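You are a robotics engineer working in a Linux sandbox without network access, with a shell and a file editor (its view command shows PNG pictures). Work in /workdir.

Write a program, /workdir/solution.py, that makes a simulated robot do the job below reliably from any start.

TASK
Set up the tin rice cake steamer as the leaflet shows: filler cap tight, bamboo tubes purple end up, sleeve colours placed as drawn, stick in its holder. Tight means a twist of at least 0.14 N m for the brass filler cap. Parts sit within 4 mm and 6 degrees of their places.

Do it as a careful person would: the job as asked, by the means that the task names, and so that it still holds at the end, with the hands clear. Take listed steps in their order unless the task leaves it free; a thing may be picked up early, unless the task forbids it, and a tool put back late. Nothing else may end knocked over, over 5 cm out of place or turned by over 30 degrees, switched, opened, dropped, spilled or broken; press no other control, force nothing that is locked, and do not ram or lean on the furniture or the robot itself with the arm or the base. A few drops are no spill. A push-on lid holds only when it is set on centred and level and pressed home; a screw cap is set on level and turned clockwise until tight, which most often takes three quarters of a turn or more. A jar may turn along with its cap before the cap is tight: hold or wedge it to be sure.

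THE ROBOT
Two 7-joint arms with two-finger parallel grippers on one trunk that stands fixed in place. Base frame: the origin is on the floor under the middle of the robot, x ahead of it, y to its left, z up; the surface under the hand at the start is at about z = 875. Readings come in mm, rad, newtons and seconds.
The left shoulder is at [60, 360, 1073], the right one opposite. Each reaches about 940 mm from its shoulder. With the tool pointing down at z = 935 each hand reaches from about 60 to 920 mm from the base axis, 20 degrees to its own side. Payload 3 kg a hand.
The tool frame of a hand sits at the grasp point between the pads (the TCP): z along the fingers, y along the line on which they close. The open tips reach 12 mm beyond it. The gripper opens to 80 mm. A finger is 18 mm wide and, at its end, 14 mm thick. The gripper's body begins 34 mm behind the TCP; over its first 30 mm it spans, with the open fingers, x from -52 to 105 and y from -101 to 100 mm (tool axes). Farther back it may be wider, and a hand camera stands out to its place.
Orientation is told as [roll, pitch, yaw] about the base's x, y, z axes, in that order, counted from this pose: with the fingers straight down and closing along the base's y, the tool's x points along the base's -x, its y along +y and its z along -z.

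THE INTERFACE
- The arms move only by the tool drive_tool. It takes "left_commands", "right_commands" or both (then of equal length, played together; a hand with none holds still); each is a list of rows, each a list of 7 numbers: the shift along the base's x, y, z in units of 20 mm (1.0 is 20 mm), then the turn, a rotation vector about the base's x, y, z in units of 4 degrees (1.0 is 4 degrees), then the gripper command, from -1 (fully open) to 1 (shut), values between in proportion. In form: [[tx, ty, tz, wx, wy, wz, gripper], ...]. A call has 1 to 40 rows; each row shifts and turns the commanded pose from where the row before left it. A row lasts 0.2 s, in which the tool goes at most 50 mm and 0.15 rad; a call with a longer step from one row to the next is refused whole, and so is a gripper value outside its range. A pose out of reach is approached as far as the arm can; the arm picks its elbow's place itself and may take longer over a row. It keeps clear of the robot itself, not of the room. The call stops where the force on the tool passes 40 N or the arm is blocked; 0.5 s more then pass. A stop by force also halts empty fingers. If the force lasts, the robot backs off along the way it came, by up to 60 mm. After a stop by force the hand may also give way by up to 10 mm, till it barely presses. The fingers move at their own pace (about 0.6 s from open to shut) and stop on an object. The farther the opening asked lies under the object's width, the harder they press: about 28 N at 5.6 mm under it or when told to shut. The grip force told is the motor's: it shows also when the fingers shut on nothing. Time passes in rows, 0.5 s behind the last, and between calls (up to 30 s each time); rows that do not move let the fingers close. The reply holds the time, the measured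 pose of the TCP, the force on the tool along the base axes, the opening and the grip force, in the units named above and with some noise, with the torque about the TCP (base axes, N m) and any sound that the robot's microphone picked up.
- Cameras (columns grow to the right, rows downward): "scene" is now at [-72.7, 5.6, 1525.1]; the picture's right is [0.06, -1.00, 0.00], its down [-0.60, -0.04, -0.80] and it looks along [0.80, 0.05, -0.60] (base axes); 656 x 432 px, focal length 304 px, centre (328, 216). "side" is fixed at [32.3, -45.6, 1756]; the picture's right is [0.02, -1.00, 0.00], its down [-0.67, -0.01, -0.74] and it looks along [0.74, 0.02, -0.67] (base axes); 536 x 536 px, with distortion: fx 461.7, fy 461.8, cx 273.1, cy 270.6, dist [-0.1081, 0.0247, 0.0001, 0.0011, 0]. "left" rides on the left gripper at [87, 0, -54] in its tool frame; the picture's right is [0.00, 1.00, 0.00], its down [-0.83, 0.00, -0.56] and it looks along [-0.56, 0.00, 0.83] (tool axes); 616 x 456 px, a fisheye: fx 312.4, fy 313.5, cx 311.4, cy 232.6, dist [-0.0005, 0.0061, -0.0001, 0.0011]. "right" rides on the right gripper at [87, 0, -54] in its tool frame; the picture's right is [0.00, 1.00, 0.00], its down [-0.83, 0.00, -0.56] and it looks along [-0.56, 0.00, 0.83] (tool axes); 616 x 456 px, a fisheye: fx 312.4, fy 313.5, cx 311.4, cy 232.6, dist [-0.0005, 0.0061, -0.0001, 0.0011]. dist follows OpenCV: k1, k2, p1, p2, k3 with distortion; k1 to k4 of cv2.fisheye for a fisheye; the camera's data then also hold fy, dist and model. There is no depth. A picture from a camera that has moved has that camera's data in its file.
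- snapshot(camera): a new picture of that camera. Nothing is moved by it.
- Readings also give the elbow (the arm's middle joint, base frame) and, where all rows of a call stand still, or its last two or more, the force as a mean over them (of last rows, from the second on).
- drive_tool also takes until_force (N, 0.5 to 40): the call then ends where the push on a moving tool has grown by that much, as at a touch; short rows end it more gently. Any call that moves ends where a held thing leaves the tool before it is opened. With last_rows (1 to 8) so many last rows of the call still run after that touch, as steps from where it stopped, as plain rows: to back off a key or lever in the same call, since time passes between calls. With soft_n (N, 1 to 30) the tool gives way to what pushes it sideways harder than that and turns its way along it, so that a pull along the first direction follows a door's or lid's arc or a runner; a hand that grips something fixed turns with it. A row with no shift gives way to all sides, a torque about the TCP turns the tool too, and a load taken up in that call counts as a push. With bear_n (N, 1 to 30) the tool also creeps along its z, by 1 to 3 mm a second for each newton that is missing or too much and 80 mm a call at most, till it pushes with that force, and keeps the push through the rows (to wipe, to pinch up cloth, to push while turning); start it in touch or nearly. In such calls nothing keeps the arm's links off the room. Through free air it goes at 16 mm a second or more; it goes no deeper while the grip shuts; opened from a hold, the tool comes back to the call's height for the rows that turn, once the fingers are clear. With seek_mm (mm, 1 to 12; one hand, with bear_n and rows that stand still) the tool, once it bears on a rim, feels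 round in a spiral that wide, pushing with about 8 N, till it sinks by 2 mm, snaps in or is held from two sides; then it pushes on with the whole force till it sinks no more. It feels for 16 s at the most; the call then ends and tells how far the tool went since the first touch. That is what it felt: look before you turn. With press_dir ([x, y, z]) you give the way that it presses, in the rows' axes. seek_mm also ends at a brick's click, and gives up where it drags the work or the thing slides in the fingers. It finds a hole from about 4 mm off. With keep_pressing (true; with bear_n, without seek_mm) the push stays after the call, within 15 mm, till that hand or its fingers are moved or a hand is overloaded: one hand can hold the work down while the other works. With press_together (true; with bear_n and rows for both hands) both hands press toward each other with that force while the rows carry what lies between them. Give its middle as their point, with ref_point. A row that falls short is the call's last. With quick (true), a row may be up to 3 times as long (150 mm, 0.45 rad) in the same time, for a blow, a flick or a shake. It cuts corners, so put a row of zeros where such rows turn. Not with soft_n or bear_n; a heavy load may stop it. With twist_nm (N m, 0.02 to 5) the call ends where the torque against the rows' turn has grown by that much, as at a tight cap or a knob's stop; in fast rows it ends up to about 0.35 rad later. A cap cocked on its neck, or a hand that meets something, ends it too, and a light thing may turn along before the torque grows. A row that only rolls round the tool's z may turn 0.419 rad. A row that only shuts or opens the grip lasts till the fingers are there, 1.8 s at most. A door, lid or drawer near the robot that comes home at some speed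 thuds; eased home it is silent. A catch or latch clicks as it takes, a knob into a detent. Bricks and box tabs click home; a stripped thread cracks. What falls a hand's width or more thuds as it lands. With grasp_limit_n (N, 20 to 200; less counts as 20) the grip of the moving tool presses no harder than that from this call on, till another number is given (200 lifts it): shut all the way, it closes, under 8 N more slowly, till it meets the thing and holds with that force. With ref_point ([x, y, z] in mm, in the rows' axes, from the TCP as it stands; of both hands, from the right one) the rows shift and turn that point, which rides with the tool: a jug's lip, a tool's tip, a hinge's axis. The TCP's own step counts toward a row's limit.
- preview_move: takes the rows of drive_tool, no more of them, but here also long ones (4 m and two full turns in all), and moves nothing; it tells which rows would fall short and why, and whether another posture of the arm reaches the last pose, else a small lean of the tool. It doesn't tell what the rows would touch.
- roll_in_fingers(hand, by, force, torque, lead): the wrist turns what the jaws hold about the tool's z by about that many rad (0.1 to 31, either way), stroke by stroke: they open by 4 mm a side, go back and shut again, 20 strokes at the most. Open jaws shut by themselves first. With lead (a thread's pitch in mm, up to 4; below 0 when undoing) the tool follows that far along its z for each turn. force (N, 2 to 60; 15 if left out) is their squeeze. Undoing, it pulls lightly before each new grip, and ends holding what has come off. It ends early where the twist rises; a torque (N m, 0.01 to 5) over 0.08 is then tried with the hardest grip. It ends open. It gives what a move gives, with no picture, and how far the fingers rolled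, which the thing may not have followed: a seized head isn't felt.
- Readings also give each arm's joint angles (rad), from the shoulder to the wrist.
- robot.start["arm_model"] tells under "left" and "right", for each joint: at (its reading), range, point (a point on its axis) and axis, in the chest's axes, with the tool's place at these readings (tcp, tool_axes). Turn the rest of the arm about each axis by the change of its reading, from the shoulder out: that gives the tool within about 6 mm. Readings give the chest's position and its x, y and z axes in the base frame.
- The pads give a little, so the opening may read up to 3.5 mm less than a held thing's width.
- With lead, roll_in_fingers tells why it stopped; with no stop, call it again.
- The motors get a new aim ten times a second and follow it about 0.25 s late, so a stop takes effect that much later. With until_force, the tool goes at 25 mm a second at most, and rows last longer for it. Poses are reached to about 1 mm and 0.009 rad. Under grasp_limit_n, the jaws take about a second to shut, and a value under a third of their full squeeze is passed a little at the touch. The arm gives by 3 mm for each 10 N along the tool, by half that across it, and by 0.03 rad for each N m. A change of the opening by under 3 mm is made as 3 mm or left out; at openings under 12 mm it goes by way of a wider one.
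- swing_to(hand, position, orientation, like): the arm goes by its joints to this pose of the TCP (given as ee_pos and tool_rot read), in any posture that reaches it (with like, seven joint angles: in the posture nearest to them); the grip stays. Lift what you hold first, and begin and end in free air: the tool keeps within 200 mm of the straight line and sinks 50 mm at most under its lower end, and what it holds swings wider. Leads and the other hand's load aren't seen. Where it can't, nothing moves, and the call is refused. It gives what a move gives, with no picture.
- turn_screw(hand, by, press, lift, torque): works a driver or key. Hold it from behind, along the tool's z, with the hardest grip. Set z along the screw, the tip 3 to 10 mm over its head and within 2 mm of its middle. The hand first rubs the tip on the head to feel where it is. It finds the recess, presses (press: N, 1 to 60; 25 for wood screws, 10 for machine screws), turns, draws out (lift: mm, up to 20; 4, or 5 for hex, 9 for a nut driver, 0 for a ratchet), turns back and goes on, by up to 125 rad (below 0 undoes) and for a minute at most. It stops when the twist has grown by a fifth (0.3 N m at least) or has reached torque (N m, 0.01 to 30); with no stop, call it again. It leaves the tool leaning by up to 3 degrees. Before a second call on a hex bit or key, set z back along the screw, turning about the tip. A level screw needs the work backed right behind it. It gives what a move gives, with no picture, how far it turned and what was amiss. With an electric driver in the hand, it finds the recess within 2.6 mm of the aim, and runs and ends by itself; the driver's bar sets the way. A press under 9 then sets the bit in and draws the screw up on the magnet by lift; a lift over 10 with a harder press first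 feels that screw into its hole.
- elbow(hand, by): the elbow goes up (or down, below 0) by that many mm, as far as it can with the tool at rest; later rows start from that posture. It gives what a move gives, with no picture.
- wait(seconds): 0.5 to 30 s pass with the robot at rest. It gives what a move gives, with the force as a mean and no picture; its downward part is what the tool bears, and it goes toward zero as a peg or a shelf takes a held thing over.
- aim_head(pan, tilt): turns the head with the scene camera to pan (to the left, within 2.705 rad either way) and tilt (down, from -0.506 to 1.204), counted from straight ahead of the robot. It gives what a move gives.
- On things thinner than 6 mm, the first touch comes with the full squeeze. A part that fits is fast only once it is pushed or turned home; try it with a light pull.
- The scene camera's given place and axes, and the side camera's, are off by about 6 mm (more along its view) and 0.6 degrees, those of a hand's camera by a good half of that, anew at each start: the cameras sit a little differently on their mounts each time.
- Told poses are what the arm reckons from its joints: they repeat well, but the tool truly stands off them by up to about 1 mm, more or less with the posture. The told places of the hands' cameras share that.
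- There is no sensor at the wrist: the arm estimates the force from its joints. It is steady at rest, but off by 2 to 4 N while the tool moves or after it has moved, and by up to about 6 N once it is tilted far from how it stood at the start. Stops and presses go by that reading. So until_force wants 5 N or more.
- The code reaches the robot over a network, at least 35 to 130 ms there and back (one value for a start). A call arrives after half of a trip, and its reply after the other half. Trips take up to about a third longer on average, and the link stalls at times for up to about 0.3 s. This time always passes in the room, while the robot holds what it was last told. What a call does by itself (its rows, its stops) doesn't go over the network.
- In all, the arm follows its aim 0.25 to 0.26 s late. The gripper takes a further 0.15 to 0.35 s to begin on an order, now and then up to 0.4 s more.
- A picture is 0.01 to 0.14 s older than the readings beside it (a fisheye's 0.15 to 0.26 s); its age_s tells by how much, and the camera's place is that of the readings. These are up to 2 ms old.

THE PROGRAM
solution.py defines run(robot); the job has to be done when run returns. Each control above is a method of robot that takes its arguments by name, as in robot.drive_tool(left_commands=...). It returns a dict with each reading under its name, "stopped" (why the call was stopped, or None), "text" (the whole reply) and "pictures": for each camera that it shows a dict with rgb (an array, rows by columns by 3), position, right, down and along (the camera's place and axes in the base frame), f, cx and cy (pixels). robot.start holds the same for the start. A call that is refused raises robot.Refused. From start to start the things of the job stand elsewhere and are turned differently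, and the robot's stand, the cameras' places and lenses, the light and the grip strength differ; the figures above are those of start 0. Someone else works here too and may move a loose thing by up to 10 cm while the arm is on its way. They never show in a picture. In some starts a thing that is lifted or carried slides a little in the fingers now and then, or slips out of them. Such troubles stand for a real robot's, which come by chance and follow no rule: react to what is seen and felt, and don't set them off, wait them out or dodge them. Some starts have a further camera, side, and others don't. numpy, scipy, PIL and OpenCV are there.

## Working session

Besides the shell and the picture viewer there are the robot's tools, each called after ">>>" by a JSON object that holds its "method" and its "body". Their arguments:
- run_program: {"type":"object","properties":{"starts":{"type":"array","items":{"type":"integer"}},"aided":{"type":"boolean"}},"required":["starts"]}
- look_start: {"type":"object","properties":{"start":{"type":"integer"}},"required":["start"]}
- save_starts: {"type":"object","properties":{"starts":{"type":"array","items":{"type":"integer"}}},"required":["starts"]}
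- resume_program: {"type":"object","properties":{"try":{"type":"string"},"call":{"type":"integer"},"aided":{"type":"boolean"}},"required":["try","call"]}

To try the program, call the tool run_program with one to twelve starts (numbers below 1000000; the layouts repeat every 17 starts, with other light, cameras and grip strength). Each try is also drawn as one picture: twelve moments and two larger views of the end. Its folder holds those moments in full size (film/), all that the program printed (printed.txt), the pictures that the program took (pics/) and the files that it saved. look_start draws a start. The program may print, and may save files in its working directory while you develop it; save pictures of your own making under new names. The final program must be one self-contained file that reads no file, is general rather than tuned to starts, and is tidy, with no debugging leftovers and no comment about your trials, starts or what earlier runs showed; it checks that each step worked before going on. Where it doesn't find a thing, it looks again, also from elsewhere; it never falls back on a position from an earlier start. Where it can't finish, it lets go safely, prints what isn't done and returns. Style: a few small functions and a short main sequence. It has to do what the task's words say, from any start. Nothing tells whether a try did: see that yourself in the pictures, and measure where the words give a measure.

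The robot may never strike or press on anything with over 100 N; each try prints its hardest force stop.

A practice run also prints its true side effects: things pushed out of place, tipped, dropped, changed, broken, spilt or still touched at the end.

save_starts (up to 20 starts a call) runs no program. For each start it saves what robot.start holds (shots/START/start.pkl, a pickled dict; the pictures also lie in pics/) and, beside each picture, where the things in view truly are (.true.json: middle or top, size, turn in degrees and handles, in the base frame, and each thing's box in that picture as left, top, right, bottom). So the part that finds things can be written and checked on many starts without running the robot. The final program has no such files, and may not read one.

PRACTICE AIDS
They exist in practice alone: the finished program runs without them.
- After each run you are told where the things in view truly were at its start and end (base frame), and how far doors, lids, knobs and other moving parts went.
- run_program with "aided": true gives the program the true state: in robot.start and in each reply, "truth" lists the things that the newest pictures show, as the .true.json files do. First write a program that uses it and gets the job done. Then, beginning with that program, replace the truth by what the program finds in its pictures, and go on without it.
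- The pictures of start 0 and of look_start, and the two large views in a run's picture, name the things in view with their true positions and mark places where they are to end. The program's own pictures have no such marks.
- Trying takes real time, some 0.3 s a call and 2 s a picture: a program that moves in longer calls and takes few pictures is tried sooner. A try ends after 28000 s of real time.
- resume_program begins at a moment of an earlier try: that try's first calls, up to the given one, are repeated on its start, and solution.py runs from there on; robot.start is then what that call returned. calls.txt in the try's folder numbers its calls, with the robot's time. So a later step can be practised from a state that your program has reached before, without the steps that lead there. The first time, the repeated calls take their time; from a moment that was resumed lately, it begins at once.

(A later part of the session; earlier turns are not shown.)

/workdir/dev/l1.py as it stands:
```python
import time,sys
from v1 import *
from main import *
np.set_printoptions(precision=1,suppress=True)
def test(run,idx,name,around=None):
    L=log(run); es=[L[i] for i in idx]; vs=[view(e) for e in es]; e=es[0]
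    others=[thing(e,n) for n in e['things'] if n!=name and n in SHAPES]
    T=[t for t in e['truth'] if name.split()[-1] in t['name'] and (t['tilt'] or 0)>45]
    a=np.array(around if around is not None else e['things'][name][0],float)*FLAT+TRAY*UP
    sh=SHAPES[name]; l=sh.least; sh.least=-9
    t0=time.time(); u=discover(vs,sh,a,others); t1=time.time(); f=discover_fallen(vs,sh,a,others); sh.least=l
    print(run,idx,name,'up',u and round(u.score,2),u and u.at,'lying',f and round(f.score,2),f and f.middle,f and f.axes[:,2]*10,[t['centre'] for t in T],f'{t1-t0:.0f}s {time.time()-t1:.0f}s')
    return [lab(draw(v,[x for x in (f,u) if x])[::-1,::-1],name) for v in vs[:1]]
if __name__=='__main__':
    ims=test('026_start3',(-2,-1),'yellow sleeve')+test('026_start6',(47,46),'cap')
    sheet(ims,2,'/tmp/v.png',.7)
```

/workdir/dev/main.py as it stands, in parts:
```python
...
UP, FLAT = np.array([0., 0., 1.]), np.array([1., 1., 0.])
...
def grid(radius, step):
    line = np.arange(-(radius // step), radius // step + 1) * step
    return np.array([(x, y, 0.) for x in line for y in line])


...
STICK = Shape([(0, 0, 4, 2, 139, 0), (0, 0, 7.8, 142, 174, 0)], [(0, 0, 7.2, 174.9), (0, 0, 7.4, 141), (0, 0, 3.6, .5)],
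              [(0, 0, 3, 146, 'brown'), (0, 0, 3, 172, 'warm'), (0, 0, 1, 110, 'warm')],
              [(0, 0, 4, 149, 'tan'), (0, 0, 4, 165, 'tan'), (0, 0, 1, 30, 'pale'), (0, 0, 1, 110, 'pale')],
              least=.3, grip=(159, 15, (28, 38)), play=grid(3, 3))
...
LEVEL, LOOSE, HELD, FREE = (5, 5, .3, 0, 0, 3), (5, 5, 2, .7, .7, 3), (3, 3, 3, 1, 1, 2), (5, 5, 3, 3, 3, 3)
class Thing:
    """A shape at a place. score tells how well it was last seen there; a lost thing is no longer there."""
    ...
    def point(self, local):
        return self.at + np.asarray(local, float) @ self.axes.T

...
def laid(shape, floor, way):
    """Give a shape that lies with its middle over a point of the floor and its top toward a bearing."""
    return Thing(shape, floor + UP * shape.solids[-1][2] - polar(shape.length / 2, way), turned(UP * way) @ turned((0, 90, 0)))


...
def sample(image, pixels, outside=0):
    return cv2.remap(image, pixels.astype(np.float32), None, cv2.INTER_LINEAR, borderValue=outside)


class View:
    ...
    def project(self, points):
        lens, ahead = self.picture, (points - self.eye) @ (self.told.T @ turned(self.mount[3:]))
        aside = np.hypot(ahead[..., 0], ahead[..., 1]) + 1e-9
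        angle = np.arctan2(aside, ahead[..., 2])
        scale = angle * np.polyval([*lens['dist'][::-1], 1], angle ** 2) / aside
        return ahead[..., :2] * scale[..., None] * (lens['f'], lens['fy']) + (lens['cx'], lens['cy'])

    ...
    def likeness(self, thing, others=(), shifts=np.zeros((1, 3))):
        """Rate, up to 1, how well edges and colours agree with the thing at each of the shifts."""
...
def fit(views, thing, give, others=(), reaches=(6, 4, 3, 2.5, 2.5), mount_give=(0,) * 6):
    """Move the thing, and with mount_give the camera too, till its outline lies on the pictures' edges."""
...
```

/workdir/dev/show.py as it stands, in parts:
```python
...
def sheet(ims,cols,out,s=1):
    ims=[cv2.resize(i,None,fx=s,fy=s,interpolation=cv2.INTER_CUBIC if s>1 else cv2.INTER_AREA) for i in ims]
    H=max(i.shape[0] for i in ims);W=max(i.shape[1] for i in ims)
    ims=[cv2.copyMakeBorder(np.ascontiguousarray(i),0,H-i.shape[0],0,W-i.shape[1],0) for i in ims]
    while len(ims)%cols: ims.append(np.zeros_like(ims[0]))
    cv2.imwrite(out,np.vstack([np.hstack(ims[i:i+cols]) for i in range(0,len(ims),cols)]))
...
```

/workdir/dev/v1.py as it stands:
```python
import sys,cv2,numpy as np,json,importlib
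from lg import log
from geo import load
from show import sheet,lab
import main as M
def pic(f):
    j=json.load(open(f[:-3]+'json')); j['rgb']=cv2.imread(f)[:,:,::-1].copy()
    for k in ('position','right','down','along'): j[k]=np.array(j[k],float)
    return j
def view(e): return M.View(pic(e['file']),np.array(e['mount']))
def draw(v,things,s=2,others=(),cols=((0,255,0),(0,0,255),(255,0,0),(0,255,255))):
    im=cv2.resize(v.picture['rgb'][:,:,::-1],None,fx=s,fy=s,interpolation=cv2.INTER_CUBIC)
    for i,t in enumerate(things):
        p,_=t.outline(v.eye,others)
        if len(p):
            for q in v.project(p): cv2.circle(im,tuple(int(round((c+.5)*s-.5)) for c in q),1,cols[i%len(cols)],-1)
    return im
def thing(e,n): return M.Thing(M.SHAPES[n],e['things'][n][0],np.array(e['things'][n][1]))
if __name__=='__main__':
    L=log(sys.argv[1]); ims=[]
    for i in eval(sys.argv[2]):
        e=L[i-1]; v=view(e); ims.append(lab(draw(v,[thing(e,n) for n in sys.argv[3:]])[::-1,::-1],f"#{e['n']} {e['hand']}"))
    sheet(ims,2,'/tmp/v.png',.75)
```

>>> {"method": "run_program", "body": {"starts": [7,0,3,12], "aided": true}}

```text
start 7: the program ran to its end; ended at 1913 s after 744 calls; force stops 0; side effects: none; picture: runs/033_start7/film.png
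truly, at the start (base frame, mm): tin steamer boiler middle [686.0, 253.0, 935.0], turned -96.0 degrees; tin nozzle lid middle [683.0, -9.0, 898.0], turned -57.0 degrees; bamboo tube middle [733.0, -161.0, 956.0], turned -92.0 degrees; cloth grip sleeve middle [629.0, -194.0, 916.0], turned -92.0 degrees; bamboo tube middle [732.0, -217.0, 956.0], turned -92.0 degrees; cloth grip sleeve middle [627.0, -258.0, 916.0], turned -92.0 degrees; bamboo tube middle [730.0, -273.0, 956.0], turned -92.0 degrees; cloth grip sleeve middle [631.0, -130.0, 916.0], turned -92.0 degrees; push stick middle [727.0, -319.0, 969.0], turned -92.0 degrees; brass filler cap middle [629.0, -312.0, 897.0], turned -92.0 degrees; steamer parts tray middle [679.0, -126.0, 892.0], turned -92.0 degrees
truly, at the end (base frame, mm): tin steamer boiler middle [688.0, 251.0, 935.0], turned -98.0 degrees; tin nozzle lid middle [687.0, 250.0, 990.0], turned -97.0 degrees; bamboo tube middle [714.0, 293.0, 1058.0], turned 18.0 degrees; cloth grip sleeve middle [629.0, -194.0, 916.0], turned -92.0 degrees; bamboo tube middle [702.0, 203.0, 1058.0], turned 15.0 degrees; cloth grip sleeve middle [627.0, -258.0, 916.0], turned -92.0 degrees; bamboo tube middle [704.0, 36.0, 899.0], turned -22.0 degrees; cloth grip sleeve middle [631.0, -130.0, 916.0], turned -92.0 degrees; push stick middle [728.0, -319.0, 968.0], turned -92.0 degrees; brass filler cap middle [743.0, 244.0, 1000.0], turned 129.0 degrees; steamer leaflet middle [676.0, 608.0, 1008.0], turned -87.0 degrees; steamer parts tray middle [679.0, -126.0, 892.0], turned -92.0 degrees
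truly, parts that move: bowl cabinet left drawer slides from 0 (shut) to 328 (open) mm: 0 at the start, 0 to 0 on the way, 0 at the end; bowl cabinet right drawer slides from 0 (shut) to 328 (open) mm: 0 at the start, 0 to 0 on the way, 0 at the end
['put in the front tube: cannot find the front tube', 'While looking closely: the left hand cannot look there', 'While searching: the right arm did not get through', 'While searching: the right hand cannot look there', 'put in the front tube: cannot find the front tube', 'Not done: put in the front tube, and all that follows it.'] POSTURE right [-1.002, -0.473, 0.771] [-0.038, -0.318, -0.005] [ 520.  -379.9 1210.2] [0.  0.1]

start 0: the program ran to its end; ended at 2321 s after 835 calls; force stops 0; side effects: none; picture: runs/033_start0/film.png
truly, at the start (base frame, mm): tin steamer boiler middle [735.0, 253.0, 935.0], turned -95.0 degrees; tin nozzle lid middle [743.0, -6.0, 898.0], turned -53.0 degrees; bamboo tube middle [803.0, -155.0, 956.0], turned -88.0 degrees; cloth grip sleeve middle [701.0, -194.0, 916.0], turned -88.0 degrees; bamboo tube middle [805.0, -211.0, 956.0], turned -88.0 degrees; cloth grip sleeve middle [703.0, -258.0, 916.0], turned -88.0 degrees; bamboo tube middle [807.0, -267.0, 956.0], turned -88.0 degrees; cloth grip sleeve middle [699.0, -130.0, 916.0], turned -88.0 degrees; push stick middle [807.0, -313.0, 969.0], turned -88.0 degrees; brass filler cap middle [708.0, -312.0, 897.0], turned -88.0 degrees; steamer parts tray middle [747.0, -124.0, 892.0], turned -88.0 degrees; ice block middle [911.0, 188.0, 896.0], turned -180.0 degrees
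truly, at the end (base frame, mm): tin steamer boiler middle [736.0, 251.0, 935.0], turned -96.0 degrees; tin nozzle lid middle [736.0, 252.0, 990.0], turned -97.0 degrees; bamboo tube middle [762.0, 294.0, 1058.0], turned 8.0 degrees; cloth grip sleeve middle [702.0, 37.0, 902.0], turned -153.0 degrees; bamboo tube middle [751.0, 204.0, 1058.0], turned 33.0 degrees; cloth grip sleeve middle [751.0, 204.0, 1042.0], turned -11.0 degrees; bamboo tube middle [686.0, 257.0, 1058.0], turned 23.0 degrees; cloth grip sleeve middle [762.0, 295.0, 1042.0], turned -154.0 degrees; push stick middle [808.0, -313.0, 968.0], turned -88.0 degrees; brass filler cap middle [791.0, 245.0, 1000.0], turned 176.0 degrees; steamer leaflet middle [733.0, 616.0, 1008.0], turned -90.0 degrees
truly, parts that move: bowl cabinet left drawer slides from 0 (shut) to 328 (open) mm: 0 at the start, 0 to 0 on the way, 0 at the end; bowl cabinet right drawer slides from 0 (shut) to 328 (open) mm: 0 at the start, 0 to 0 on the way, 0 at the end; ice crusher lid turns from 0 (shut) to 110 (open) degrees: -0 at the start, -0 to -0 on the way, -0 at the end
['While searching: the left hand cannot look there', 'put in the red sleeve: cannot find the red sleeve', 'While looking closely: the left hand cannot look there', 'While searching: the left hand cannot look there', 'put in the red sleeve: cannot find the red sleeve', 'Not done: put in the red sleeve, and all that follows it.'] Not done: put in the red sleeve, and all that follows it.

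start 3: the program ran to its end; ended at 1767 s after 900 calls; force stops 0; side effects: none; picture: runs/033_start3/film.png
truly, at the start (base frame, mm): tin steamer boiler middle [738.0, 192.0, 935.0], turned -85.0 degrees; tin nozzle lid middle [740.0, -62.0, 898.0], turned -55.0 degrees; bamboo tube middle [795.0, -213.0, 956.0], turned -90.0 degrees; cloth grip sleeve middle [692.0, -249.0, 916.0], turned -90.0 degrees; bamboo tube middle [795.0, -269.0, 956.0], turned -90.0 degrees; cloth grip sleeve middle [692.0, -313.0, 916.0], turned -90.0 degrees; bamboo tube middle [795.0, -325.0, 956.0], turned -90.0 degrees; cloth grip sleeve middle [692.0, -185.0, 916.0], turned -90.0 degrees; push stick middle [793.0, -372.0, 969.0], turned -90.0 degrees; brass filler cap middle [695.0, -367.0, 897.0], turned -90.0 degrees; steamer parts tray middle [740.0, -180.0, 892.0], turned -90.0 degrees; drinking glass middle [910.0, -235.0, 918.0], turned 180.0 degrees
truly, at the end (base frame, mm): tin steamer boiler middle [737.0, 190.0, 935.0], turned -87.0 degrees; tin nozzle lid middle [735.0, 189.0, 990.0], turned -87.0 degrees; bamboo tube middle [754.0, 236.0, 1058.0], turned 5.0 degrees; cloth grip sleeve middle [686.0, 186.0, 1042.0], turned -66.0 degrees; bamboo tube middle [759.0, 145.0, 1058.0], turned 23.0 degrees; cloth grip sleeve middle [759.0, 145.0, 1042.0], turned -87.0 degrees; bamboo tube middle [685.0, 186.0, 1058.0], turned 7.0 degrees; cloth grip sleeve middle [753.0, 236.0, 1042.0], turned 31.0 degrees; push stick middle [762.0, -136.0, 890.0], turned -120.0 degrees; brass filler cap middle [792.0, 193.0, 1000.0], turned 180.0 degrees; steamer leaflet middle [744.0, 567.0, 1008.0], turned -92.0 degrees; steamer parts tray middle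 [740.0, -180.0, 892.0], turned -90.0 degrees
truly, parts that move: bowl cabinet left drawer slides from 0 (shut) to 328 (open) mm: 0 at the start, 0 to 0 on the way, 0 at the end; baking cabinet right drawer slides from 0 (shut) to 328 (open) mm: 0 at the start, 0 to 0 on the way, 0 at the end; ice crusher lid turns from 0 (shut) to 110 (open) degrees: -0 at the start, -0 to -0 on the way, -0 at the end; bowl cabinet right drawer slides from 0 (shut) to 328 (open) mm: 0 at the start, 0 to 0 on the way, 0 at the end
['put in the stick: there is no room for the right hand', 'put in the stick: there is no room for the right hand', 'put in the stick: there is no room for the right hand', 'put in the stick: there is no room for the right hand', 'put in the stick: there is no room for the right hand', 'Not done: put in the stick, and all that follows it.'] Not done: put in the stick, and all that follows it.

start 12: the program ran to its end; ended at 2198 s after 799 calls; force stops 0; side effects: none; picture: runs/033_start12/film.png
truly, at the start (base frame, mm): tin steamer boiler middle [665.0, 245.0, 935.0], turned -90.0 degrees; tin nozzle lid middle [690.0, -12.0, 898.0], turned -55.0 degrees; bamboo tube middle [745.0, -163.0, 956.0], turned -90.0 degrees; cloth grip sleeve middle [642.0, -199.0, 916.0], turned -90.0 degrees; bamboo tube middle [745.0, -219.0, 956.0], turned -90.0 degrees; cloth grip sleeve middle [642.0, -263.0, 916.0], turned -90.0 degrees; bamboo tube middle [745.0, -275.0, 956.0], turned -90.0 degrees; cloth grip sleeve middle [642.0, -135.0, 916.0], turned -90.0 degrees; push stick middle [743.0, -321.0, 969.0], turned -90.0 degrees; brass filler cap middle [645.0, -317.0, 897.0], turned -90.0 degrees; ice block middle [861.0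, 188.0, 896.0], turned -180.0 degrees; ice block middle [885.0, 140.0, 896.0], turned -180.0 degrees; steamer parts tray middle [690.0, -130.0, 892.0], turned -90.0 degrees; ice tub middle [885.0, 165.0, 890.0], turned -180.0 degrees; ice block middle [909.0, 188.0, 896.0], turned -180.0 degrees; melamine bowl middle [885.0, 325.0, 903.0], turned -180.0 degrees
truly, at the end (base frame, mm): tin steamer boiler middle [667.0, 241.0, 935.0], turned -93.0 degrees; tin nozzle lid middle [666.0, 241.0, 990.0], turned -93.0 degrees; bamboo tube middle [688.0, 286.0, 1058.0], turned 19.0 degrees; cloth grip sleeve middle [642.0, -199.0, 916.0], turned -90.0 degrees; bamboo tube middle [684.0, 195.0, 1058.0], turned 15.0 degrees; cloth grip sleeve middle [642.0, -263.0, 916.0], turned -90.0 degrees; bamboo tube middle [691.0, 11.0, 896.0], turned -151.0 degrees; cloth grip sleeve middle [642.0, -135.0, 916.0], turned -90.0 degrees; push stick middle [745.0, -321.0, 968.0], turned -90.0 degrees; brass filler cap middle [722.0, 238.0, 1000.0], turned -177.0 degrees; steamer leaflet middle [695.0, 628.0, 1008.0], turned -90.0 degrees; steamer parts tray middle [690.0, -130.0, 892.0], turned -90.0 degrees
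truly, parts that move: bowl cabinet left drawer slides from 0 (shut) to 328 (open) mm: 0 at the start, 0 to 0 on the way, 0 at the end; bowl cabinet right drawer slides from 0 (shut) to 328 (open) mm: 0 at the start, 0 to 0 on the way, 0 at the end
['While searching: the right hand cannot look there', 'put in the front tube: cannot find the front tube', 'While looking closely: the left hand cannot look there', 'While searching: the right hand cannot look there', 'put in the front tube: cannot find the front tube', 'Not done: put in the front tube, and all that follows it.'] Not done: put in the front tube, and all that follows it.
```

```bash
cd /workdir; dev/ex 033_start7 "TIPPED front" 14; echo; dev/ex 033_start0 "TIPPED red" 14;  echo; dev/ex 033_start12 "TIPPED front" 14; echo;  dev/ex 033_start3 "TIPPED stick" 14
```

```text
  TIPPED front tube [688.9   0.2 881. ] [([704.0, 36.0, 899.0], 87)]
put in the front tube: dropped on purpose
   SEE tube #71 right r300 0.08 LOW by search [444.6  86.2 880.9] d tilt 0.0 ERR [-259.4   50.2   56.9] tt 87 2.3s
   SEE tube #71 right r200 0.67 by search [672.4 -33.9 893.2] d tilt 86.0 ERR [ 1.  -2.5 -0.6] tt 87 49.5s
While looking closely: the left hand cannot look there
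   SEE tube #73 right r300 0.11 LOW by search [ 506.1 -251.3  881.1] d tilt 0.8 ERR [-198.9 -287.5   57.1] tt 87 2.3s
   SEE tube #73 right r200 0.55 by search [737.8  67.3 891.1] d tilt 92.6 ERR [-41.   35.7 -11.3] tt 87 51.0s
   SEE tube #75 left r14 0.05 LOW by search [740.4  75.2 893.1] d[2.7 7.9 2. ] tilt 94.4 ERR [-38.3  42.6 -11.7] tt 87 0.1s
While searching: the right arm did not get through
   SEE tube #78 right r300 0.17 LOW by search [ 554.1 -201.9  881. ] d tilt 0.2 ERR [-150.  -238.1   57. ] tt 87 2.4s
   SEE tube #78 right r200 0.56 by search [ 433.9 -244.2  892.9] d tilt 89.4 ERR [-196.5 -265.7   -5.3] tt 87 51.1s
   SEE tube #80 right r14 -0.03 LOW by search [ 428.2 -237.2  892.9] d[-5.8  7.1  0. ] tilt 89.6 ERR [-202.1 -259.7   -5.6] tt 87 0.1s
While searching: the right hand cannot look there
put in the front tube: cannot find the front tube

  TIPPED red sleeve [697.   43.7 881. ] [([702.0, 37.0, 902.0], 90)]
put in the red sleeve: dropped on purpose
   SEE sleeve #106 left r300 0.21 LOW by search [685.2  32.4 881.4] d tilt 0.0 ERR [-16.8  -4.6  14.4] tt 90 2.3s
   SEE sleeve #106 left r200 0.57 by search [720.6   4.4 899. ] d tilt 90.6 ERR [ 2.5 -1.5 -3.3] tt 90 50.8s
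While looking closely: the left hand cannot look there
   SEE sleeve #108 left r300 0.31 LOW by search [ 529.1 -192.5  880.6] d tilt 0.0 ERR [-173.  -229.5   13.6] tt 90 2.4s
   SEE sleeve #108 left r200 0.18 LOW by search [ 592.4 -174.7  897.5] d tilt 91.0 ERR [-141.8 -225.2   -5.1] tt 90 49.0s
   SEE sleeve #110 left r300 0.34 LOW by search [694.5  52.2 880.5] d tilt 0.0 ERR [-7.5 15.2 13.5] tt 90 2.3s
   SEE sleeve #110 left r200 0.21 LOW by search [592.9 342.4 898.8] d tilt 91.6 ERR [-204.1   47.3 -144.2] tt 0 48.0s
While searching: the left hand cannot look there
   SEE sleeve #112 left r300 0.34 LOW by search [695.7  51.3 880.7] d tilt 0.1 ERR [-6.3 14.4 13.7] tt 90 2.3s
   SEE sleeve #112 left r200 0.18 LOW by search [600.2 251.9 898.3] d tilt 91.1 ERR [-185.8   47.3 -144.4] tt 0 47.8s
put in the red sleeve: cannot find the red sleeve
   SEE sleeve #117 left r300 0.18 LOW by search [454.6 261.3 881.1] d tilt 0.0 ERR [-296.4   57.3 -125.9] tt 0 2.3s

  TIPPED front tube [663.1 -45.  881. ] [([691.0, 11.0, 896.0], 90)]
put in the front tube: dropped on purpose
   SEE tube #69 right r300 0.07 LOW by search [461.1  54.6 881.1] d tilt 0.0 ERR [-229.9   43.6   60.1] tt 90 2.3s
   SEE tube #69 right r200 0.63 by search [656.1  78.  893.9] d tilt 89.1 ERR [ 0.8  1.1 -0.9] tt 90 51.6s
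While looking closely: the left hand cannot look there
   SEE tube #71 right r300 0.11 LOW by search [ 460.5 -208.7  881. ] d tilt 0.1 ERR [-230.5 -219.8   60. ] tt 90 2.4s
   SEE tube #71 right r200 0.51 by search [ 739.7 -334.5  892.2] d tilt 90.1 ERR [ -26.2 -341.4   -3.9] tt 90 51.9s
   SEE tube #73 right r14 0.26 LOW by search [ 740.  -333.1  895. ] d[0.3 1.4 2.8] tilt 93.4 ERR [ -25.8 -340.2   -5.4] tt 90 0.1s
   SEE tube #75 right r300 0.15 LOW by search [523.4 126.8 881.2] d tilt 0.1 ERR [-160.7  -68.  -101.8] tt 0 2.6s
   SEE tube #75 right r200 0.46 by search [766.8 -60.9 890.3] d tilt 92.8 ERR [78.1  3.  -9.4] tt 90 53.1s
   SEE tube #77 left r14 0.23 LOW by search [769.4 -61.  888.8] d[ 2.7 -0.1 -1.4] tilt 94.1 ERR [ 81.9   2.7 -12.6] tt 90 0.1s
   SEE tube #79 right r300 0.14 LOW by search [ 401.7 -194.3  881. ] d tilt 0.0 ERR [-289.3 -205.3   60. ] tt 90 2.4s
   SEE tube #79 right r200 0.61 by search [ 445.1 -268.7  892.7] d tilt 92.4 ERR [-171.2 -273.4   -6.4] tt 90 51.4s
   SEE tube #81 right r14 -0.01 LOW by search [ 430.7 -282.2  892.3] d[-14.4 -13.5  -0.4] tilt 93.5 ERR [-185.7 -286.8   -8.2] tt 90 0.1s

  TIPPED stick [ 731.4 -111.7  881. ] [([762.0, -136.0, 890.0], 87)]
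put in the stick: dropped on purpose
   SHORT right clear_hands [ 735.6 -115.3 1097.1] to [ 735.2 -115.2 1098.8] [-32.    6.3] F [-0.3 -0.4  0.1] w 79.7  [0.859, 0.597, -0.691, 1.309, 0.298, 1.283, 0.756]
   SEE stick #141 right r300 0.14 LOW by search [481.1  36.1 881. ] d tilt 0.0 ERR [-280.8  172.1   78.5] tt 87 2.1s
   SEE stick #141 right r200 0.33 by search [672.2 -91.  886.6] d tilt 88.1 ERR [-11.3   6.6  -0.5] tt 87 58.3s
   SEE stick #143 right r14 0.03 LOW by search [684.3 -99.8 886.2] d[12.1 -8.9 -0.4] tilt 87.6 ERR [-0.4 -4.6 -0.2] tt 87 0.1s
   SEE stick #145 right r300 0.32 by search [ 579.5 -366.2  880.9] d tilt 0.2 ERR [-182.8 -230.2   78.4] tt 87 2.1s
   SEE stick #145 right r200 0.29 by search [796.8  -4.  885.5] d tilt 89.4 ERR [27.8 44.8 -3.6] tt 87 60.1s
   CHOOSE right [ 578.9 -366.2 1039.9] [-0.7 28. ] room 145.7 stretch 383
   SEE stick #147 right r14 0.00 LOW by pick [ 569.9 -381.1  880.9] d[ -9.7 -14.9  -0. ] tilt 3.3 ERR [-197.1 -245.2   78.2] tt 87 0.3s
put in the stick: it is no longer there
   SEE stick #151 right r300 0.17 LOW by search [ 647.2 -400.3  880.6] d tilt 0.1 ERR [-114.9 -264.4   78.1] tt 87 2.2s
   SEE stick #151 right r200 0.25 by search [ 742.4 -230.3  885.5] d tilt 91.1 ERR [ -36.7 -180.1   -6.2] tt 87 60.4s
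   SEE stick #153 right r14 0.09 LOW by search [ 750.8 -229.4  885.2] d[ 8.3  0.9 -0.2] tilt 91.8 ERR [ -26.2 -179.6   -7.6] tt 87 0.1s
```

```bash
cd /workdir; for s in 7 0 3 12; do echo == $s; grep "TIPPED\|^put\|^Whil\|^tigh\|^STEP" runs/033_start$s/out.txt | cut -c1-120 | awk '!a[$0]++' | grep -v "STEP [fr]\|on purpose"; done
```

```text
== 7
STEP put on the lid 89.3 cpu 34
STEP put on the cap 159.9 cpu 38
  TIPPED cap [643.9   2.5 881. ] [([637.0, 4.0, 897.0], 91)]
STEP tighten the cap 392.3 cpu 83
STEP put in the left tube 562.6 cpu 85
STEP put in the right tube 632.0 cpu 89
STEP put in the front tube 701.1 cpu 93
  TIPPED front tube [688.9   0.2 881. ] [([704.0, 36.0, 899.0], 87)]
While looking closely: the left hand cannot look there
While searching: the right arm did not get through
While searching: the right hand cannot look there
put in the front tube: cannot find the front tube
== 0
STEP put on the lid 90.9 cpu 36
STEP put on the cap 148.0 cpu 39
  TIPPED cap [695.6  27.1 881. ] [([700.0, 26.0, 897.0], 91)]
STEP tighten the cap 382.7 cpu 82
STEP put in the left tube 553.9 cpu 84
STEP put in the right tube 624.3 cpu 88
  TIPPED right tube [717.8 -46.8 881. ] [([736.0, -10.0, 896.0], 90)]
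STEP put in the front tube 856.7 cpu 153
STEP put in the yellow sleeve 927.0 cpu 157
STEP put in the blue sleeve 1003.8 cpu 161
STEP put in the red sleeve 1080.1 cpu 164
  TIPPED red sleeve [697.   43.7 881. ] [([702.0, 37.0, 902.0], 90)]
While looking closely: the left hand cannot look there
While searching: the left hand cannot look there
put in the red sleeve: cannot find the red sleeve
== 3
STEP put on the lid 89.1 cpu 35
put on the lid: it does not go in
STEP put on the cap 249.7 cpu 44
  TIPPED cap [730.9 -57.2 881. ] [([730.0, -55.0, 897.0], 91)]
STEP tighten the cap 475.5 cpu 89
STEP put in the left tube 638.0 cpu 91
STEP put in the right tube 705.2 cpu 95
STEP put in the front tube 772.9 cpu 99
  TIPPED front tube [695.4 -79.  881. ] [([669.0, -51.0, 900.0], 87)]
STEP put in the yellow sleeve 984.4 cpu 160
  TIPPED yellow sleeve [733.5 -41.  881. ] [([737.0, -48.0, 902.0], 90)]
STEP put in the blue sleeve 1212.5 cpu 224
STEP put in the red sleeve 1286.8 cpu 228
STEP put in the stick 1356.1 cpu 231
  TIPPED stick [ 731.4 -111.7  881. ] [([762.0, -136.0, 890.0], 87)]
put in the stick: it is no longer there
put in the stick: there is no room for the right hand
== 12
STEP put on the lid 88.2 cpu 34
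STEP put on the cap 144.4 cpu 37
  TIPPED cap [658.4  19.4 881. ] [([663.0, 15.0, 897.0], 91)]
STEP tighten the cap 379.5 cpu 84
STEP put in the left tube 544.4 cpu 86
STEP put in the right tube 615.5 cpu 90
STEP put in the front tube 686.1 cpu 94
  TIPPED front tube [663.1 -45.  881. ] [([691.0, 11.0, 896.0], 90)]
While looking closely: the left hand cannot look there
While searching: the right hand cannot look there
put in the front tube: cannot find the front tube
```

```bash
cd /workdir; dev/ex 033_start3 "STEP put on the lid" 36 200; grep -h MOUNT runs/033_start3/out.txt runs/032_start3/out.txt
```

```text
STEP put on the lid 89.1 cpu 35
   SEE boiler #14 left r14 0.74 by measure_boiler [738.6 190.9 874.9] d[ 0.9  1.  -0.1] tilt 0.0 ERR [ 0.6 -1.1 -0.1] tt 0 dyaw 0.1 0.2s
   CHOOSE left [699.2 -92.1 907. ] [-54.7  10. ] room 18.6 stretch 667
   SEE lid #17 left r14 0.77 by pick [739.8 -62.9 881. ] d[-0.2  0.3  0. ] tilt 0.2 ERR [-0.3 -0.9  0. ] tt 0 dyaw 0.2 0.1s
   LOAD lid #18 left 0.52 tcp in thing [  0.1 -49.8  26. ] tilt 0.3 w 38.9 ERR [-0.6  0.1  0.9] tt 0 dyaw -0.3
   CHOOSE left [689.1 185.9 999. ] [-84.4  10.3] room 49.1 stretch 575
   LOAD lid #19 left 0.54 tcp in thing [  1.2 -50.   25.8] tilt 0.9 w 38.9 ERR [0.1 1.2 0.8] tt 0 dyaw 3.1
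   STOP left insert [ 689.1  187.8 1018. ] to [688.3 188.3 989.1] [-88.5  10.6] F [-0.4  1.5  1.3] w 38.9 stopped in row 8 (left hand): the force on th 
   LOAD lid #20 left 0.47 tcp in thing [  1.2 -48.7  27. ] tilt 0.8 w 38.9 ERR [0.1 0.6 1.5] tt 2 dyaw 3.6
   STOP left insert [ 691.9  188.8 1020.9] to [691.5 188.7 990.5] [-88.5  11.4] F [-0.2  1.4  1.9] w 38.9 stopped in row 8 (left hand): the force on th 
   SHORT left insert [ 690.2  188.3 1034.2] to [ 691.5  188.7 1035.5] [-88.5  12.1] F [ 0.1  1.5 -3.1] w 38.9  [-0.403, 0.421, 0.712, 1.733, -0.072, 1.044, -1.248]
   LOAD lid #21 left 0.55 tcp in thing [  0.9 -49.8  26.2] tilt 0.1 w 38.9 ERR [-0.6  0.5  0.4] tt 1 dyaw 3.2
   STOP left insert [ 687.7  188.1 1019. ] to [687.1 188.2 990. ] [-88.1  10.9] F [-0.4  0.   0.4] w 38.9 stopped in row 8 (left hand): the force on th 
   LOAD lid #22 left 0.49 tcp in thing [  1.  -49.   26.4] tilt 0.6 w 38.9 ERR [-0.1  0.3  0.9] tt 2 dyaw 3.6
   STOP left insert [ 689.4  190.1 1020.8] to [689.5 190.3 990. ] [-88.4  12.1] F [-0.7  0.9  0.9] w 38.9 stopped in row 7 (left hand): the force on th 
   LOAD lid #23 left 0.46 tcp in thing [ -1.3 -48.7  26.9] tilt 0.5 w 38.9 ERR [-0.7 -1.8  0.5] tt 2 dyaw 2.3
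   STOP left insert [ 690.4  188.8 1020.1] to [689.7 188.3 990.5] [-87.8  12.1] F [-0.7  0.8  1.7] w 38.9 stopped in row 8 (left hand): the force on th 
put on the lid: it does not go in
   STOP left put_down [699.2 -91.7 907.6] to [699.7 -90.9 889.6] [-55.    9.9] F [ 0.5  1.6 -0.9] w 38.9 stopped in row 14 (left hand): the force on t 
   SEE boiler #24 left r14 0.73 by measure_boiler [738.7 190.9 874.9] d[ 0.1  0.1 -0.1] tilt 0.0 ERR [ 0.7 -1.1 -0.1] tt 0 dyaw 0.1 0.3s
   CHOOSE left [700.2 -95.3 906.5] [-52.3  10. ] room 17.7 stretch 670
   SEE lid #27 left r14 0.76 by pick [739.5 -62.8 881.1] d[0.1 0.9 0. ] tilt 0.2 ERR [-0.5 -0.9  0.1] tt 0 dyaw 0.5 0.1s
   SHORT left pick [698.3 -92.6 908.4] to [698.8 -92.  907. ] [-54.5  10.1] F [ 0.5  0.7 -0.1] w 52.9  [0.283, 0.897, 0.473, 1.264, -0.386, 0.902, -0.169]
   LOAD lid #28 left 0.53 tcp in thing [  1.  -49.3  27.6] tilt 0.3 w 38.9 ERR [-0.2 -0.1  0.8] tt 0 dyaw 0.1
   CHOOSE left [ 689.7  185.2 1000.5] [-84.5  10.4] room 49.9 stretch 576
   LOAD lid #29 left 0.56 tcp in thing [  0.9 -49.4  27. ] tilt 1.0 w 38.9 ERR [0.  1.2 0.7] tt 0 dyaw 0.9
   STOP left insert [ 689.7  185.1 1019.9] to [689.4 185.9 990.6] [-85.2  11.2] F [-1.2  0.5  1.5] w 38.9 stopped in row 9 (left hand): the force on th 
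   SHORT left insert [ 688.8  186.2 1033.8] to [ 689.4  185.9 1035.6] [-85.3  11.5] F [ 0.3  0.3 -2.2] w 38.9  [-0.38, 0.403, 0.689, 1.749, -0.065, 1.026, -1.19]
   LOAD lid #30 left 0.57 tcp in thing [  0.8 -49.9  26.5] tilt 0.4 w 38.9 ERR [-0.7  0.8  0.4] tt 1 dyaw 1.3
   STOP left insert [ 691.8  186.3 1019.8] to [690.7 186.2 990.1] [-85.2  10.9] F [0.1 0.7 2.9] w 38.9 stopped in row 9 (left hand): the force on th 
   SHORT left insert [ 690.1  186.4 1033. ] to [ 690.7  186.2 1035.1] [-85.6  11.3] F [ 0.   0.9 -3.6] w 38.9  [-0.368, 0.41, 0.677, 1.738, -0.066, 1.035, -1.196]
   LOAD lid #31 left 0.56 tcp in thing [  0.7 -50.3  27. ] tilt 0.5 w 38.9 ERR [0.2 1.  0.5] tt 1 dyaw 1.0
   STOP left insert [ 686.5  185.9 1000.2] to [686.5 186.2 990.5] [-85.3  11.1] F [ 1.2  1.3 -1.9] w 38.9 stopped in row 14 (left hand): the force on t 
   SEE lid #32 left r10 0.58 by in_place [736.4 189.5 972.5] d[-2.3 -1.5 -0.4] tilt 0.2 ERR [ 0.3 -0.5 -0.5] tt 0 dyaw 0.8 0.2s
STEP put on the cap 249.7 cpu 44
   CHOOSE right [ 693.3 -366.8  908.4] [69.4 24. ] room 12.4 stretch 528
   MOUNT right [-1.4  0.5  4.1 -0.6  1.3 -0.5] [740.6 -61.7 881. ] ERR [0.6 0.3 0. ] tt 0 dyaw -0.1
   MOUNT left [-1.3  0.8  4.5  2.3  3.3  0.9] [740.  -63.2 881. ] ERR [-0.  -1.2  0. ] tt 0 dyaw 0.3
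   MOUNT right [-1.2  0.3  4.1 -1.1  0.4  0. ] [740.9 -61.7 881. ] ERR [0.9 0.3 0. ] tt 0 dyaw -0.2
   MOUNT left [-1.   0.8  4.4  2.4  3.1  1. ] [740.  -63.1 881. ] ERR [-0.  -1.1  0. ] tt 0 dyaw 0.3
```

```bash
cd /workdir; for d in runs/02[5-9]_* runs/03*; do [ -f $d/out.txt ] && echo $(basename $d) $(grep "SEE boiler.*measure\|LOAD lid" $d/out.txt | head -3 | sed 's/.*ERR//; s/tt [0-9]*//; s/ [0-9.]*s$//' | tr '\n' '|') tries $(sed -n '/STEP put on the lid/,/STEP put on the cap/p' $d/out.txt | grep -c "STOP left insert"); done; dev/py dev/v2.py 0 033_start3:18:lid 033_start3:19:lid 033_start3:20:lid 033_start3:29:lid; cat dev/v2.py
```

```text
025_start2 [ 0.2 -0.4 -0.1] dyaw -0.2| [-0.9 0.6 -0. ] dyaw 0.3| [0.1 0.5 0.3] dyaw 1.7| tries 1
025_start5 [ 0.4 -0.4 -0. ] dyaw -0.5| [-0.5 0.2 1.1] dyaw -0.8| [ 0.2 -0. 0.9] dyaw 0.3| tries 1
026_start0 [ 1. -1.3 -0. ] dyaw 0.2| [ 0.6 -0.1 0.2] dyaw -0.7| [0.7 0.3 1.4] dyaw -0.5| tries 1
026_start1 [ 0.5 0.8 -0.1] dyaw -0.5| [-0.3 1.5 -0.1] dyaw 0.4| [-0.2 1.2 -0.4] dyaw -0.3| tries 1
026_start10 [-0.8 -0.1 0.1] dyaw 0.1| [-0.4 1.3 0.2] dyaw -0.2| [ 0.2 1.5 -0.2] dyaw -0.3| tries 1
026_start11 [-0.4 0.5 0.1] dyaw -0.6| [-0.5 1. 1.2] dyaw -0.7| [-0. 0.5 0.7] dyaw 0.3| tries 1
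026_start12 [-0.2 -1.3 -0.1] dyaw -0.1| [-0.4 -0.9 1.4] dyaw -0.1| [-0.6 0.4 1.6] dyaw 1.4| tries 1
026_start13 [-0.1 0.7 0. ] dyaw -0.1| [-0.3 0.9 1.1] dyaw -0.0| [0.2 1.5 1.2] dyaw 1.1| tries 1
026_start3 [ 0.8 -1. -0.1] dyaw 0.0| [-0.4 -1. 0.6] dyaw -1.0| [ 0.2 -0. -0.2] dyaw -1.1| tries 1
026_start4 [ 0.4 -1.4 -0.1] dyaw 0.5| [-1.3 -1.1 0.4] dyaw -0.3| [-0.4 -1.2 0.9] dyaw 1.1| tries 1
026_start6 [0.1 0.5 0. ] dyaw -0.2| [-1. 2.2 0.8] dyaw -0.3| [-0.3 2.2 0.7] dyaw 0.7| tries 1
026_start7 [-0.4 0.3 -0.1] dyaw 0.2| [-0.9 0.6 0.4] dyaw 0.2| [-0.7 0.5 1.2] dyaw 0.9| tries 1
026_start8 [1.4 1.7 0. ] dyaw 0.0| [1.5 1.7 0. ] dyaw -0.0| [0.9 0.4 1. ] dyaw -0.6| tries 1
026_start9 [0.1 0.8 0. ] dyaw 0.1| [-0.1 1. 0.7] dyaw -0.1| [-0.1 1. 0.9] dyaw 0.2| tries 1
029_start12 [ 0. -1.1 -0. ] dyaw 0.0| [-0.7 -0.2 1. ] dyaw 0.2| [-0.2 0.9 0.7] dyaw 1.7| tries 3
029_start13 [-0.2 0.7 -0. ] dyaw -0.3| [-0.3 1.6 1.1] dyaw -0.5| [ 0.1 0.6 -0.1] dyaw -0.2| tries 0
029_start3 [ 0.8 -0.9 -0.1] dyaw -0.2| [-0.3 -0.3 0.5] dyaw -1.0| [0.2 0.8 0. ] dyaw -1.1| tries 1
029_start7 [-0.3 0.3 -0. ] dyaw 0.3| [-1.6 0.4 0.6] dyaw 0.0| [-1. 1.1 1.1] dyaw 1.0| tries 1
031_start0 [ 1.1 -1.3 -0. ] dyaw 0.1| [ 0.6 -0.9 1.2] dyaw -0.8| [ 0.8 -0.7 1.2] dyaw -0.0| tries 1
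031_start12 [-0.1 -1.3 -0. ] dyaw -0.0| [-1. -0.4 0.7] dyaw 0.0| [-0.7 0.5 0.6] dyaw 1.2| tries 3
031_start3 [ 0.9 -1.3 -0.1] dyaw -0.2| [0.2 0.7 0.5] dyaw -0.5| [0.1 0.3 1.3] dyaw 0.4| tries 1
031_start7 [-0.4 0.3 -0.1] dyaw 0.1| [-1.2 0.1 0.9] dyaw -0.3| [-1.5 1.5 2. ] dyaw -0.6| tries 3
032_start12 [-0.1 -1.3 0.1] dyaw 0.1| [-0.8 -0.2 1.3] dyaw -0.5| [-0.9 0.6 1.5] dyaw -0.6| tries 1
032_start13 [-0. 0.6 0. ] dyaw -0.0| [-0.8 1. 0.4] dyaw -0.1| [-0. 1.7 0.5] dyaw 1.5| tries 1
032_start3 [ 0.6 -1. -0.1] dyaw -0.1| [ 0.4 -0.1 0. ] dyaw -0.1| [-0.5 -0.7 0. ] dyaw 0.0| tries 1
032_start6 [ 0.2 0.4 -0. ] dyaw -0.1| [-0.4 2.2 0.9] dyaw -0.4| [-0.4 4.2 1.2] dyaw 3.8| tries 3
032_start7 [-0.4 0.4 -0.1] dyaw 0.1| [-0.8 0.3 0.3] dyaw 0.1| [-1.4 1.1 1.2] dyaw -0.0| tries 1
032_start9 [0.1 0.7 0.1] dyaw 0.2| [0.1 1.3 0.4] dyaw -0.2| [0.7 1.3 0.7] dyaw -0.1| tries 1
033_start0 [ 1. -1.2 -0. ] dyaw 0.2| [ 0.3 -0.1 1.2] dyaw -0.7| [ 0.8 -0.2 0.1] dyaw 0.1| tries 1
033_start12 [-0.1 -1.1 0.1] dyaw -0.0| [-1. -0.3 0.4] dyaw 0.0| [-0.2 0.5 1.3] dyaw 1.4| tries 1
033_start3 [ 0.6 -1.1 -0.1] dyaw 0.1| [-0.6 0.1 0.9] dyaw -0.3| [0.1 1.2 0.8] dyaw 3.1| tries 8
033_start7 [-0.4 0. -0. ] dyaw 0.1| [-1.4 0.2 0.8] dyaw -0.4| [-0.9 2. 0.7] dyaw 2.6| tries 3
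# v2.py run:look:name:nextlook ... -> crops around the thing (pose as logged at nextlook), to /tmp/v.png
import sys
from v1 import *
from main import *
ims=[]; C={}
for a in sys.argv[2:]:
    run,i,name,*k=a.split(':'); i=int(i); L=C.setdefault(run,None) or log(run); C[run]=L
    e=L[i-1]; v=view(e); t=thing(L[min(i-1+int(k[0] if k else 1),len(L)-1)],name); R=int(sys.argv[1])
    if R:
        s=int(round(200/R)); im=draw(v,[t] if not k or k[-1]!='n' else [],s); c=(v.project(t.middle)*s).astype(int)+R*s
        im=cv2.copyMakeBorder(im,*[R*s]*4,cv2.BORDER_CONSTANT)[c[1]-R*s:c[1]+R*s,c[0]-R*s:c[0]+R*s]
        im=cv2.resize(im,(400,400))
    else: im=cv2.resize(draw(v,[t]),None,fx=.6,fy=.6,interpolation=cv2.INTER_AREA)
    ims.append(lab(im[::-1,::-1],a))
sheet(ims,4 if R else 2,'/tmp/v.png',1)
```

View /tmp/v.png

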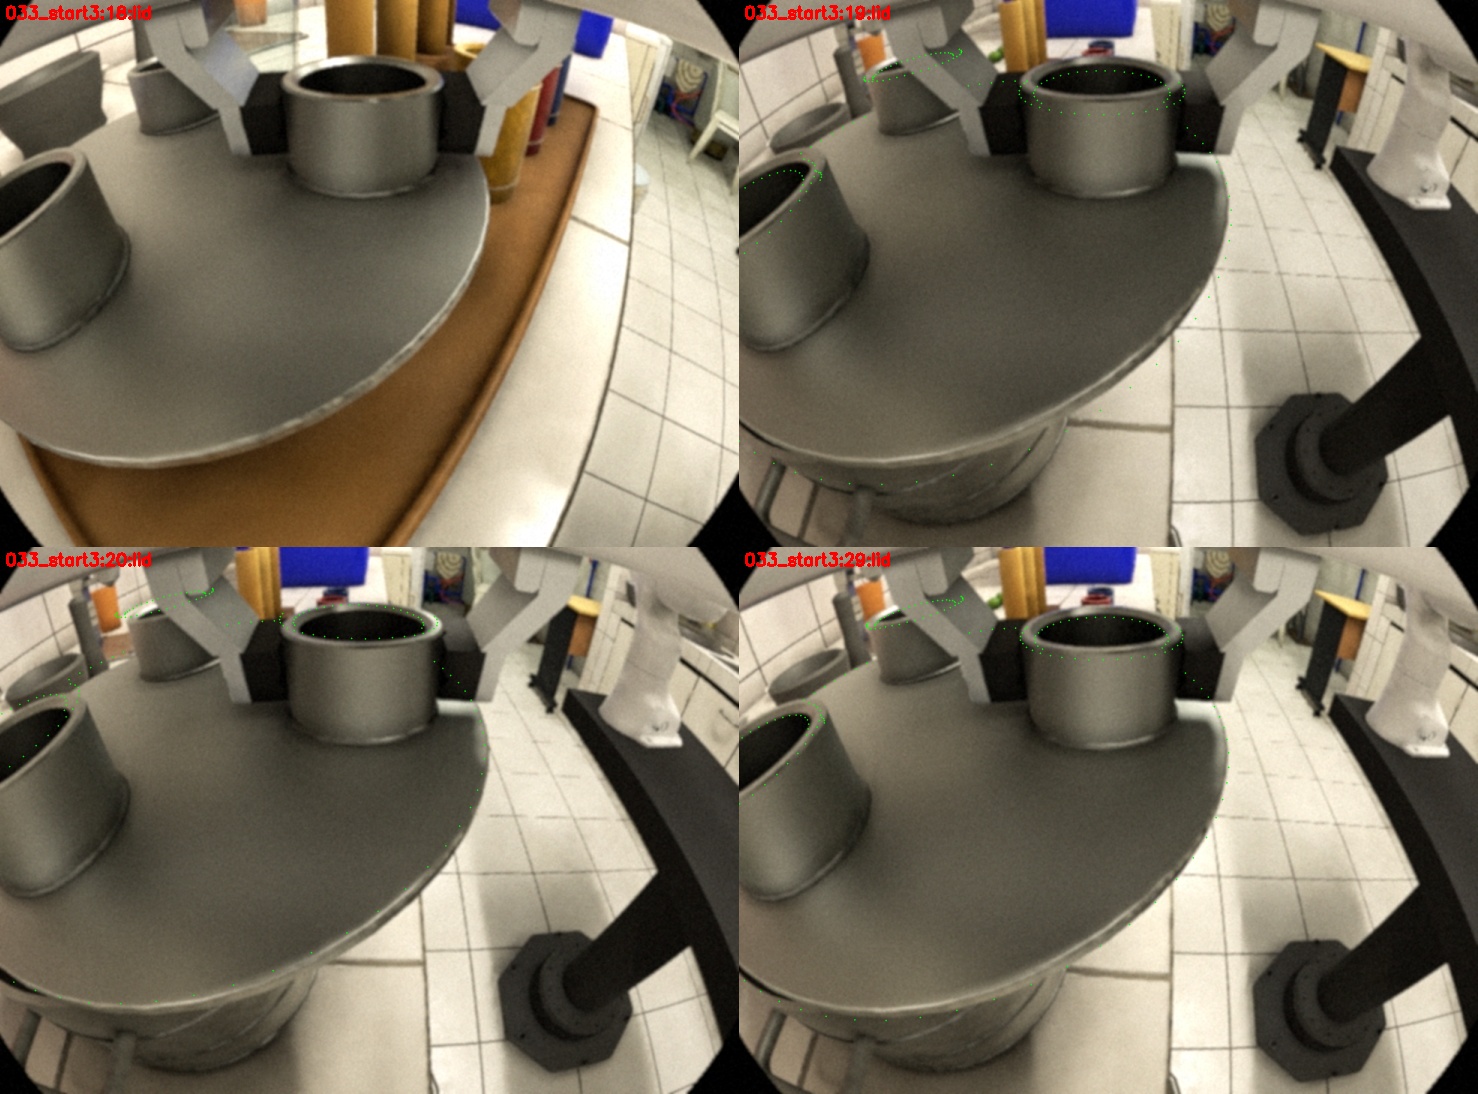

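```bash
cd /workdir
cat > dev/l5.py <<'E'
from l1 import *
np.set_printoptions(precision=2)
L=log('033_start3'); ims=[]
for i in (140,142):
    es=L[i:i+2]; vs=[view(e) for e in es]
    T=[t for t in es[0]['truth'] if 'stick' in t['name']][0]; print(T)
    best=[]
    bare=replace(STICK,paint=(),lit=())
    for way in range(-40,-20,1):
        th=laid(bare,np.array(T['centre'])*FLAT+UP*882,way)
        s=vs[0].likeness(th,shifts=grid(4,1)); best.append((s.max(),way,th.at+grid(4,1)[s.argmax()],th.axes))
    best.sort(key=lambda b:-b[0]); print([(round(b[0],2),b[1]) for b in best[:2]])
    th=Thing(bare,best[0][2],best[0][3]); fit(vs,th,FREE); print([v.likeness(th) for v in vs],th.middle,th.tilt,[v.likeness(Thing(STICK,th.at,th.axes)) for v in vs])
    for v in vs:
        hsv=cv2.cvtColor(v.rgb,cv2.COLOR_RGB2HSV)
        for z in (30,70,110,149,165): print(z,sample(hsv,v.project(th.point(UP*z))[None,None])[0,0],end=' ')
        print(); ims.append(lab(draw(v,[th])[::-1,::-1],str(i)))
sheet(ims,2,'/tmp/v.png',.6)
E
dev/py dev/l5.py
```

```text
{'name': 'push stick', 'centre': [762.0, -136.0, 890.0], 'yaw': -120.0, 'tilt': 87, 'foot_top_z': [874.0, 906.0]}
[(np.float64(0.43), -31), (np.float64(0.42), -32)]
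[array([0.43]), array([0.48])] [ 763.65 -136.77  891.44] 88.8260632286189 [array([0.13]), array([0.48])]
30 [37.82  0.57  0.82] 70 [36.84  0.58  0.81] 110 [35.41  0.61  0.69] 149 [31.25  0.72  0.21] 165 [30.03  0.76  0.24] 
30 [38.39  0.54  0.88] 70 [37.09  0.58  0.83] 110 [37.81  0.58  0.82] 149 [31.47  0.63  0.32] 165 [32.88  0.67  0.33] 
{'name': 'push stick', 'centre': [762.0, -136.0, 890.0], 'yaw': -120.0, 'tilt': 87, 'foot_top_z': [874.0, 906.0]}
[(np.float64(0.53), -32), (np.float64(0.49), -33)]
[array([0.65]), array([0.52])] [ 763.27 -135.49  890.31] 87.15173963310009 [array([0.65]), array([0.02])]
30 [38.11  0.54  0.82] 70 [35.88  0.62  0.58] 110 [37.26  0.64  0.76] 149 [32.28  0.8   0.26] 165 [31.08  0.65  0.37] 
30 [37.54  0.54  0.77] 70 [36.24  0.57  0.64] 110 [34.9   0.62  0.6 ] 149 [25.38  0.74  0.14] 165 [22.37  0.73  0.1 ] 
```

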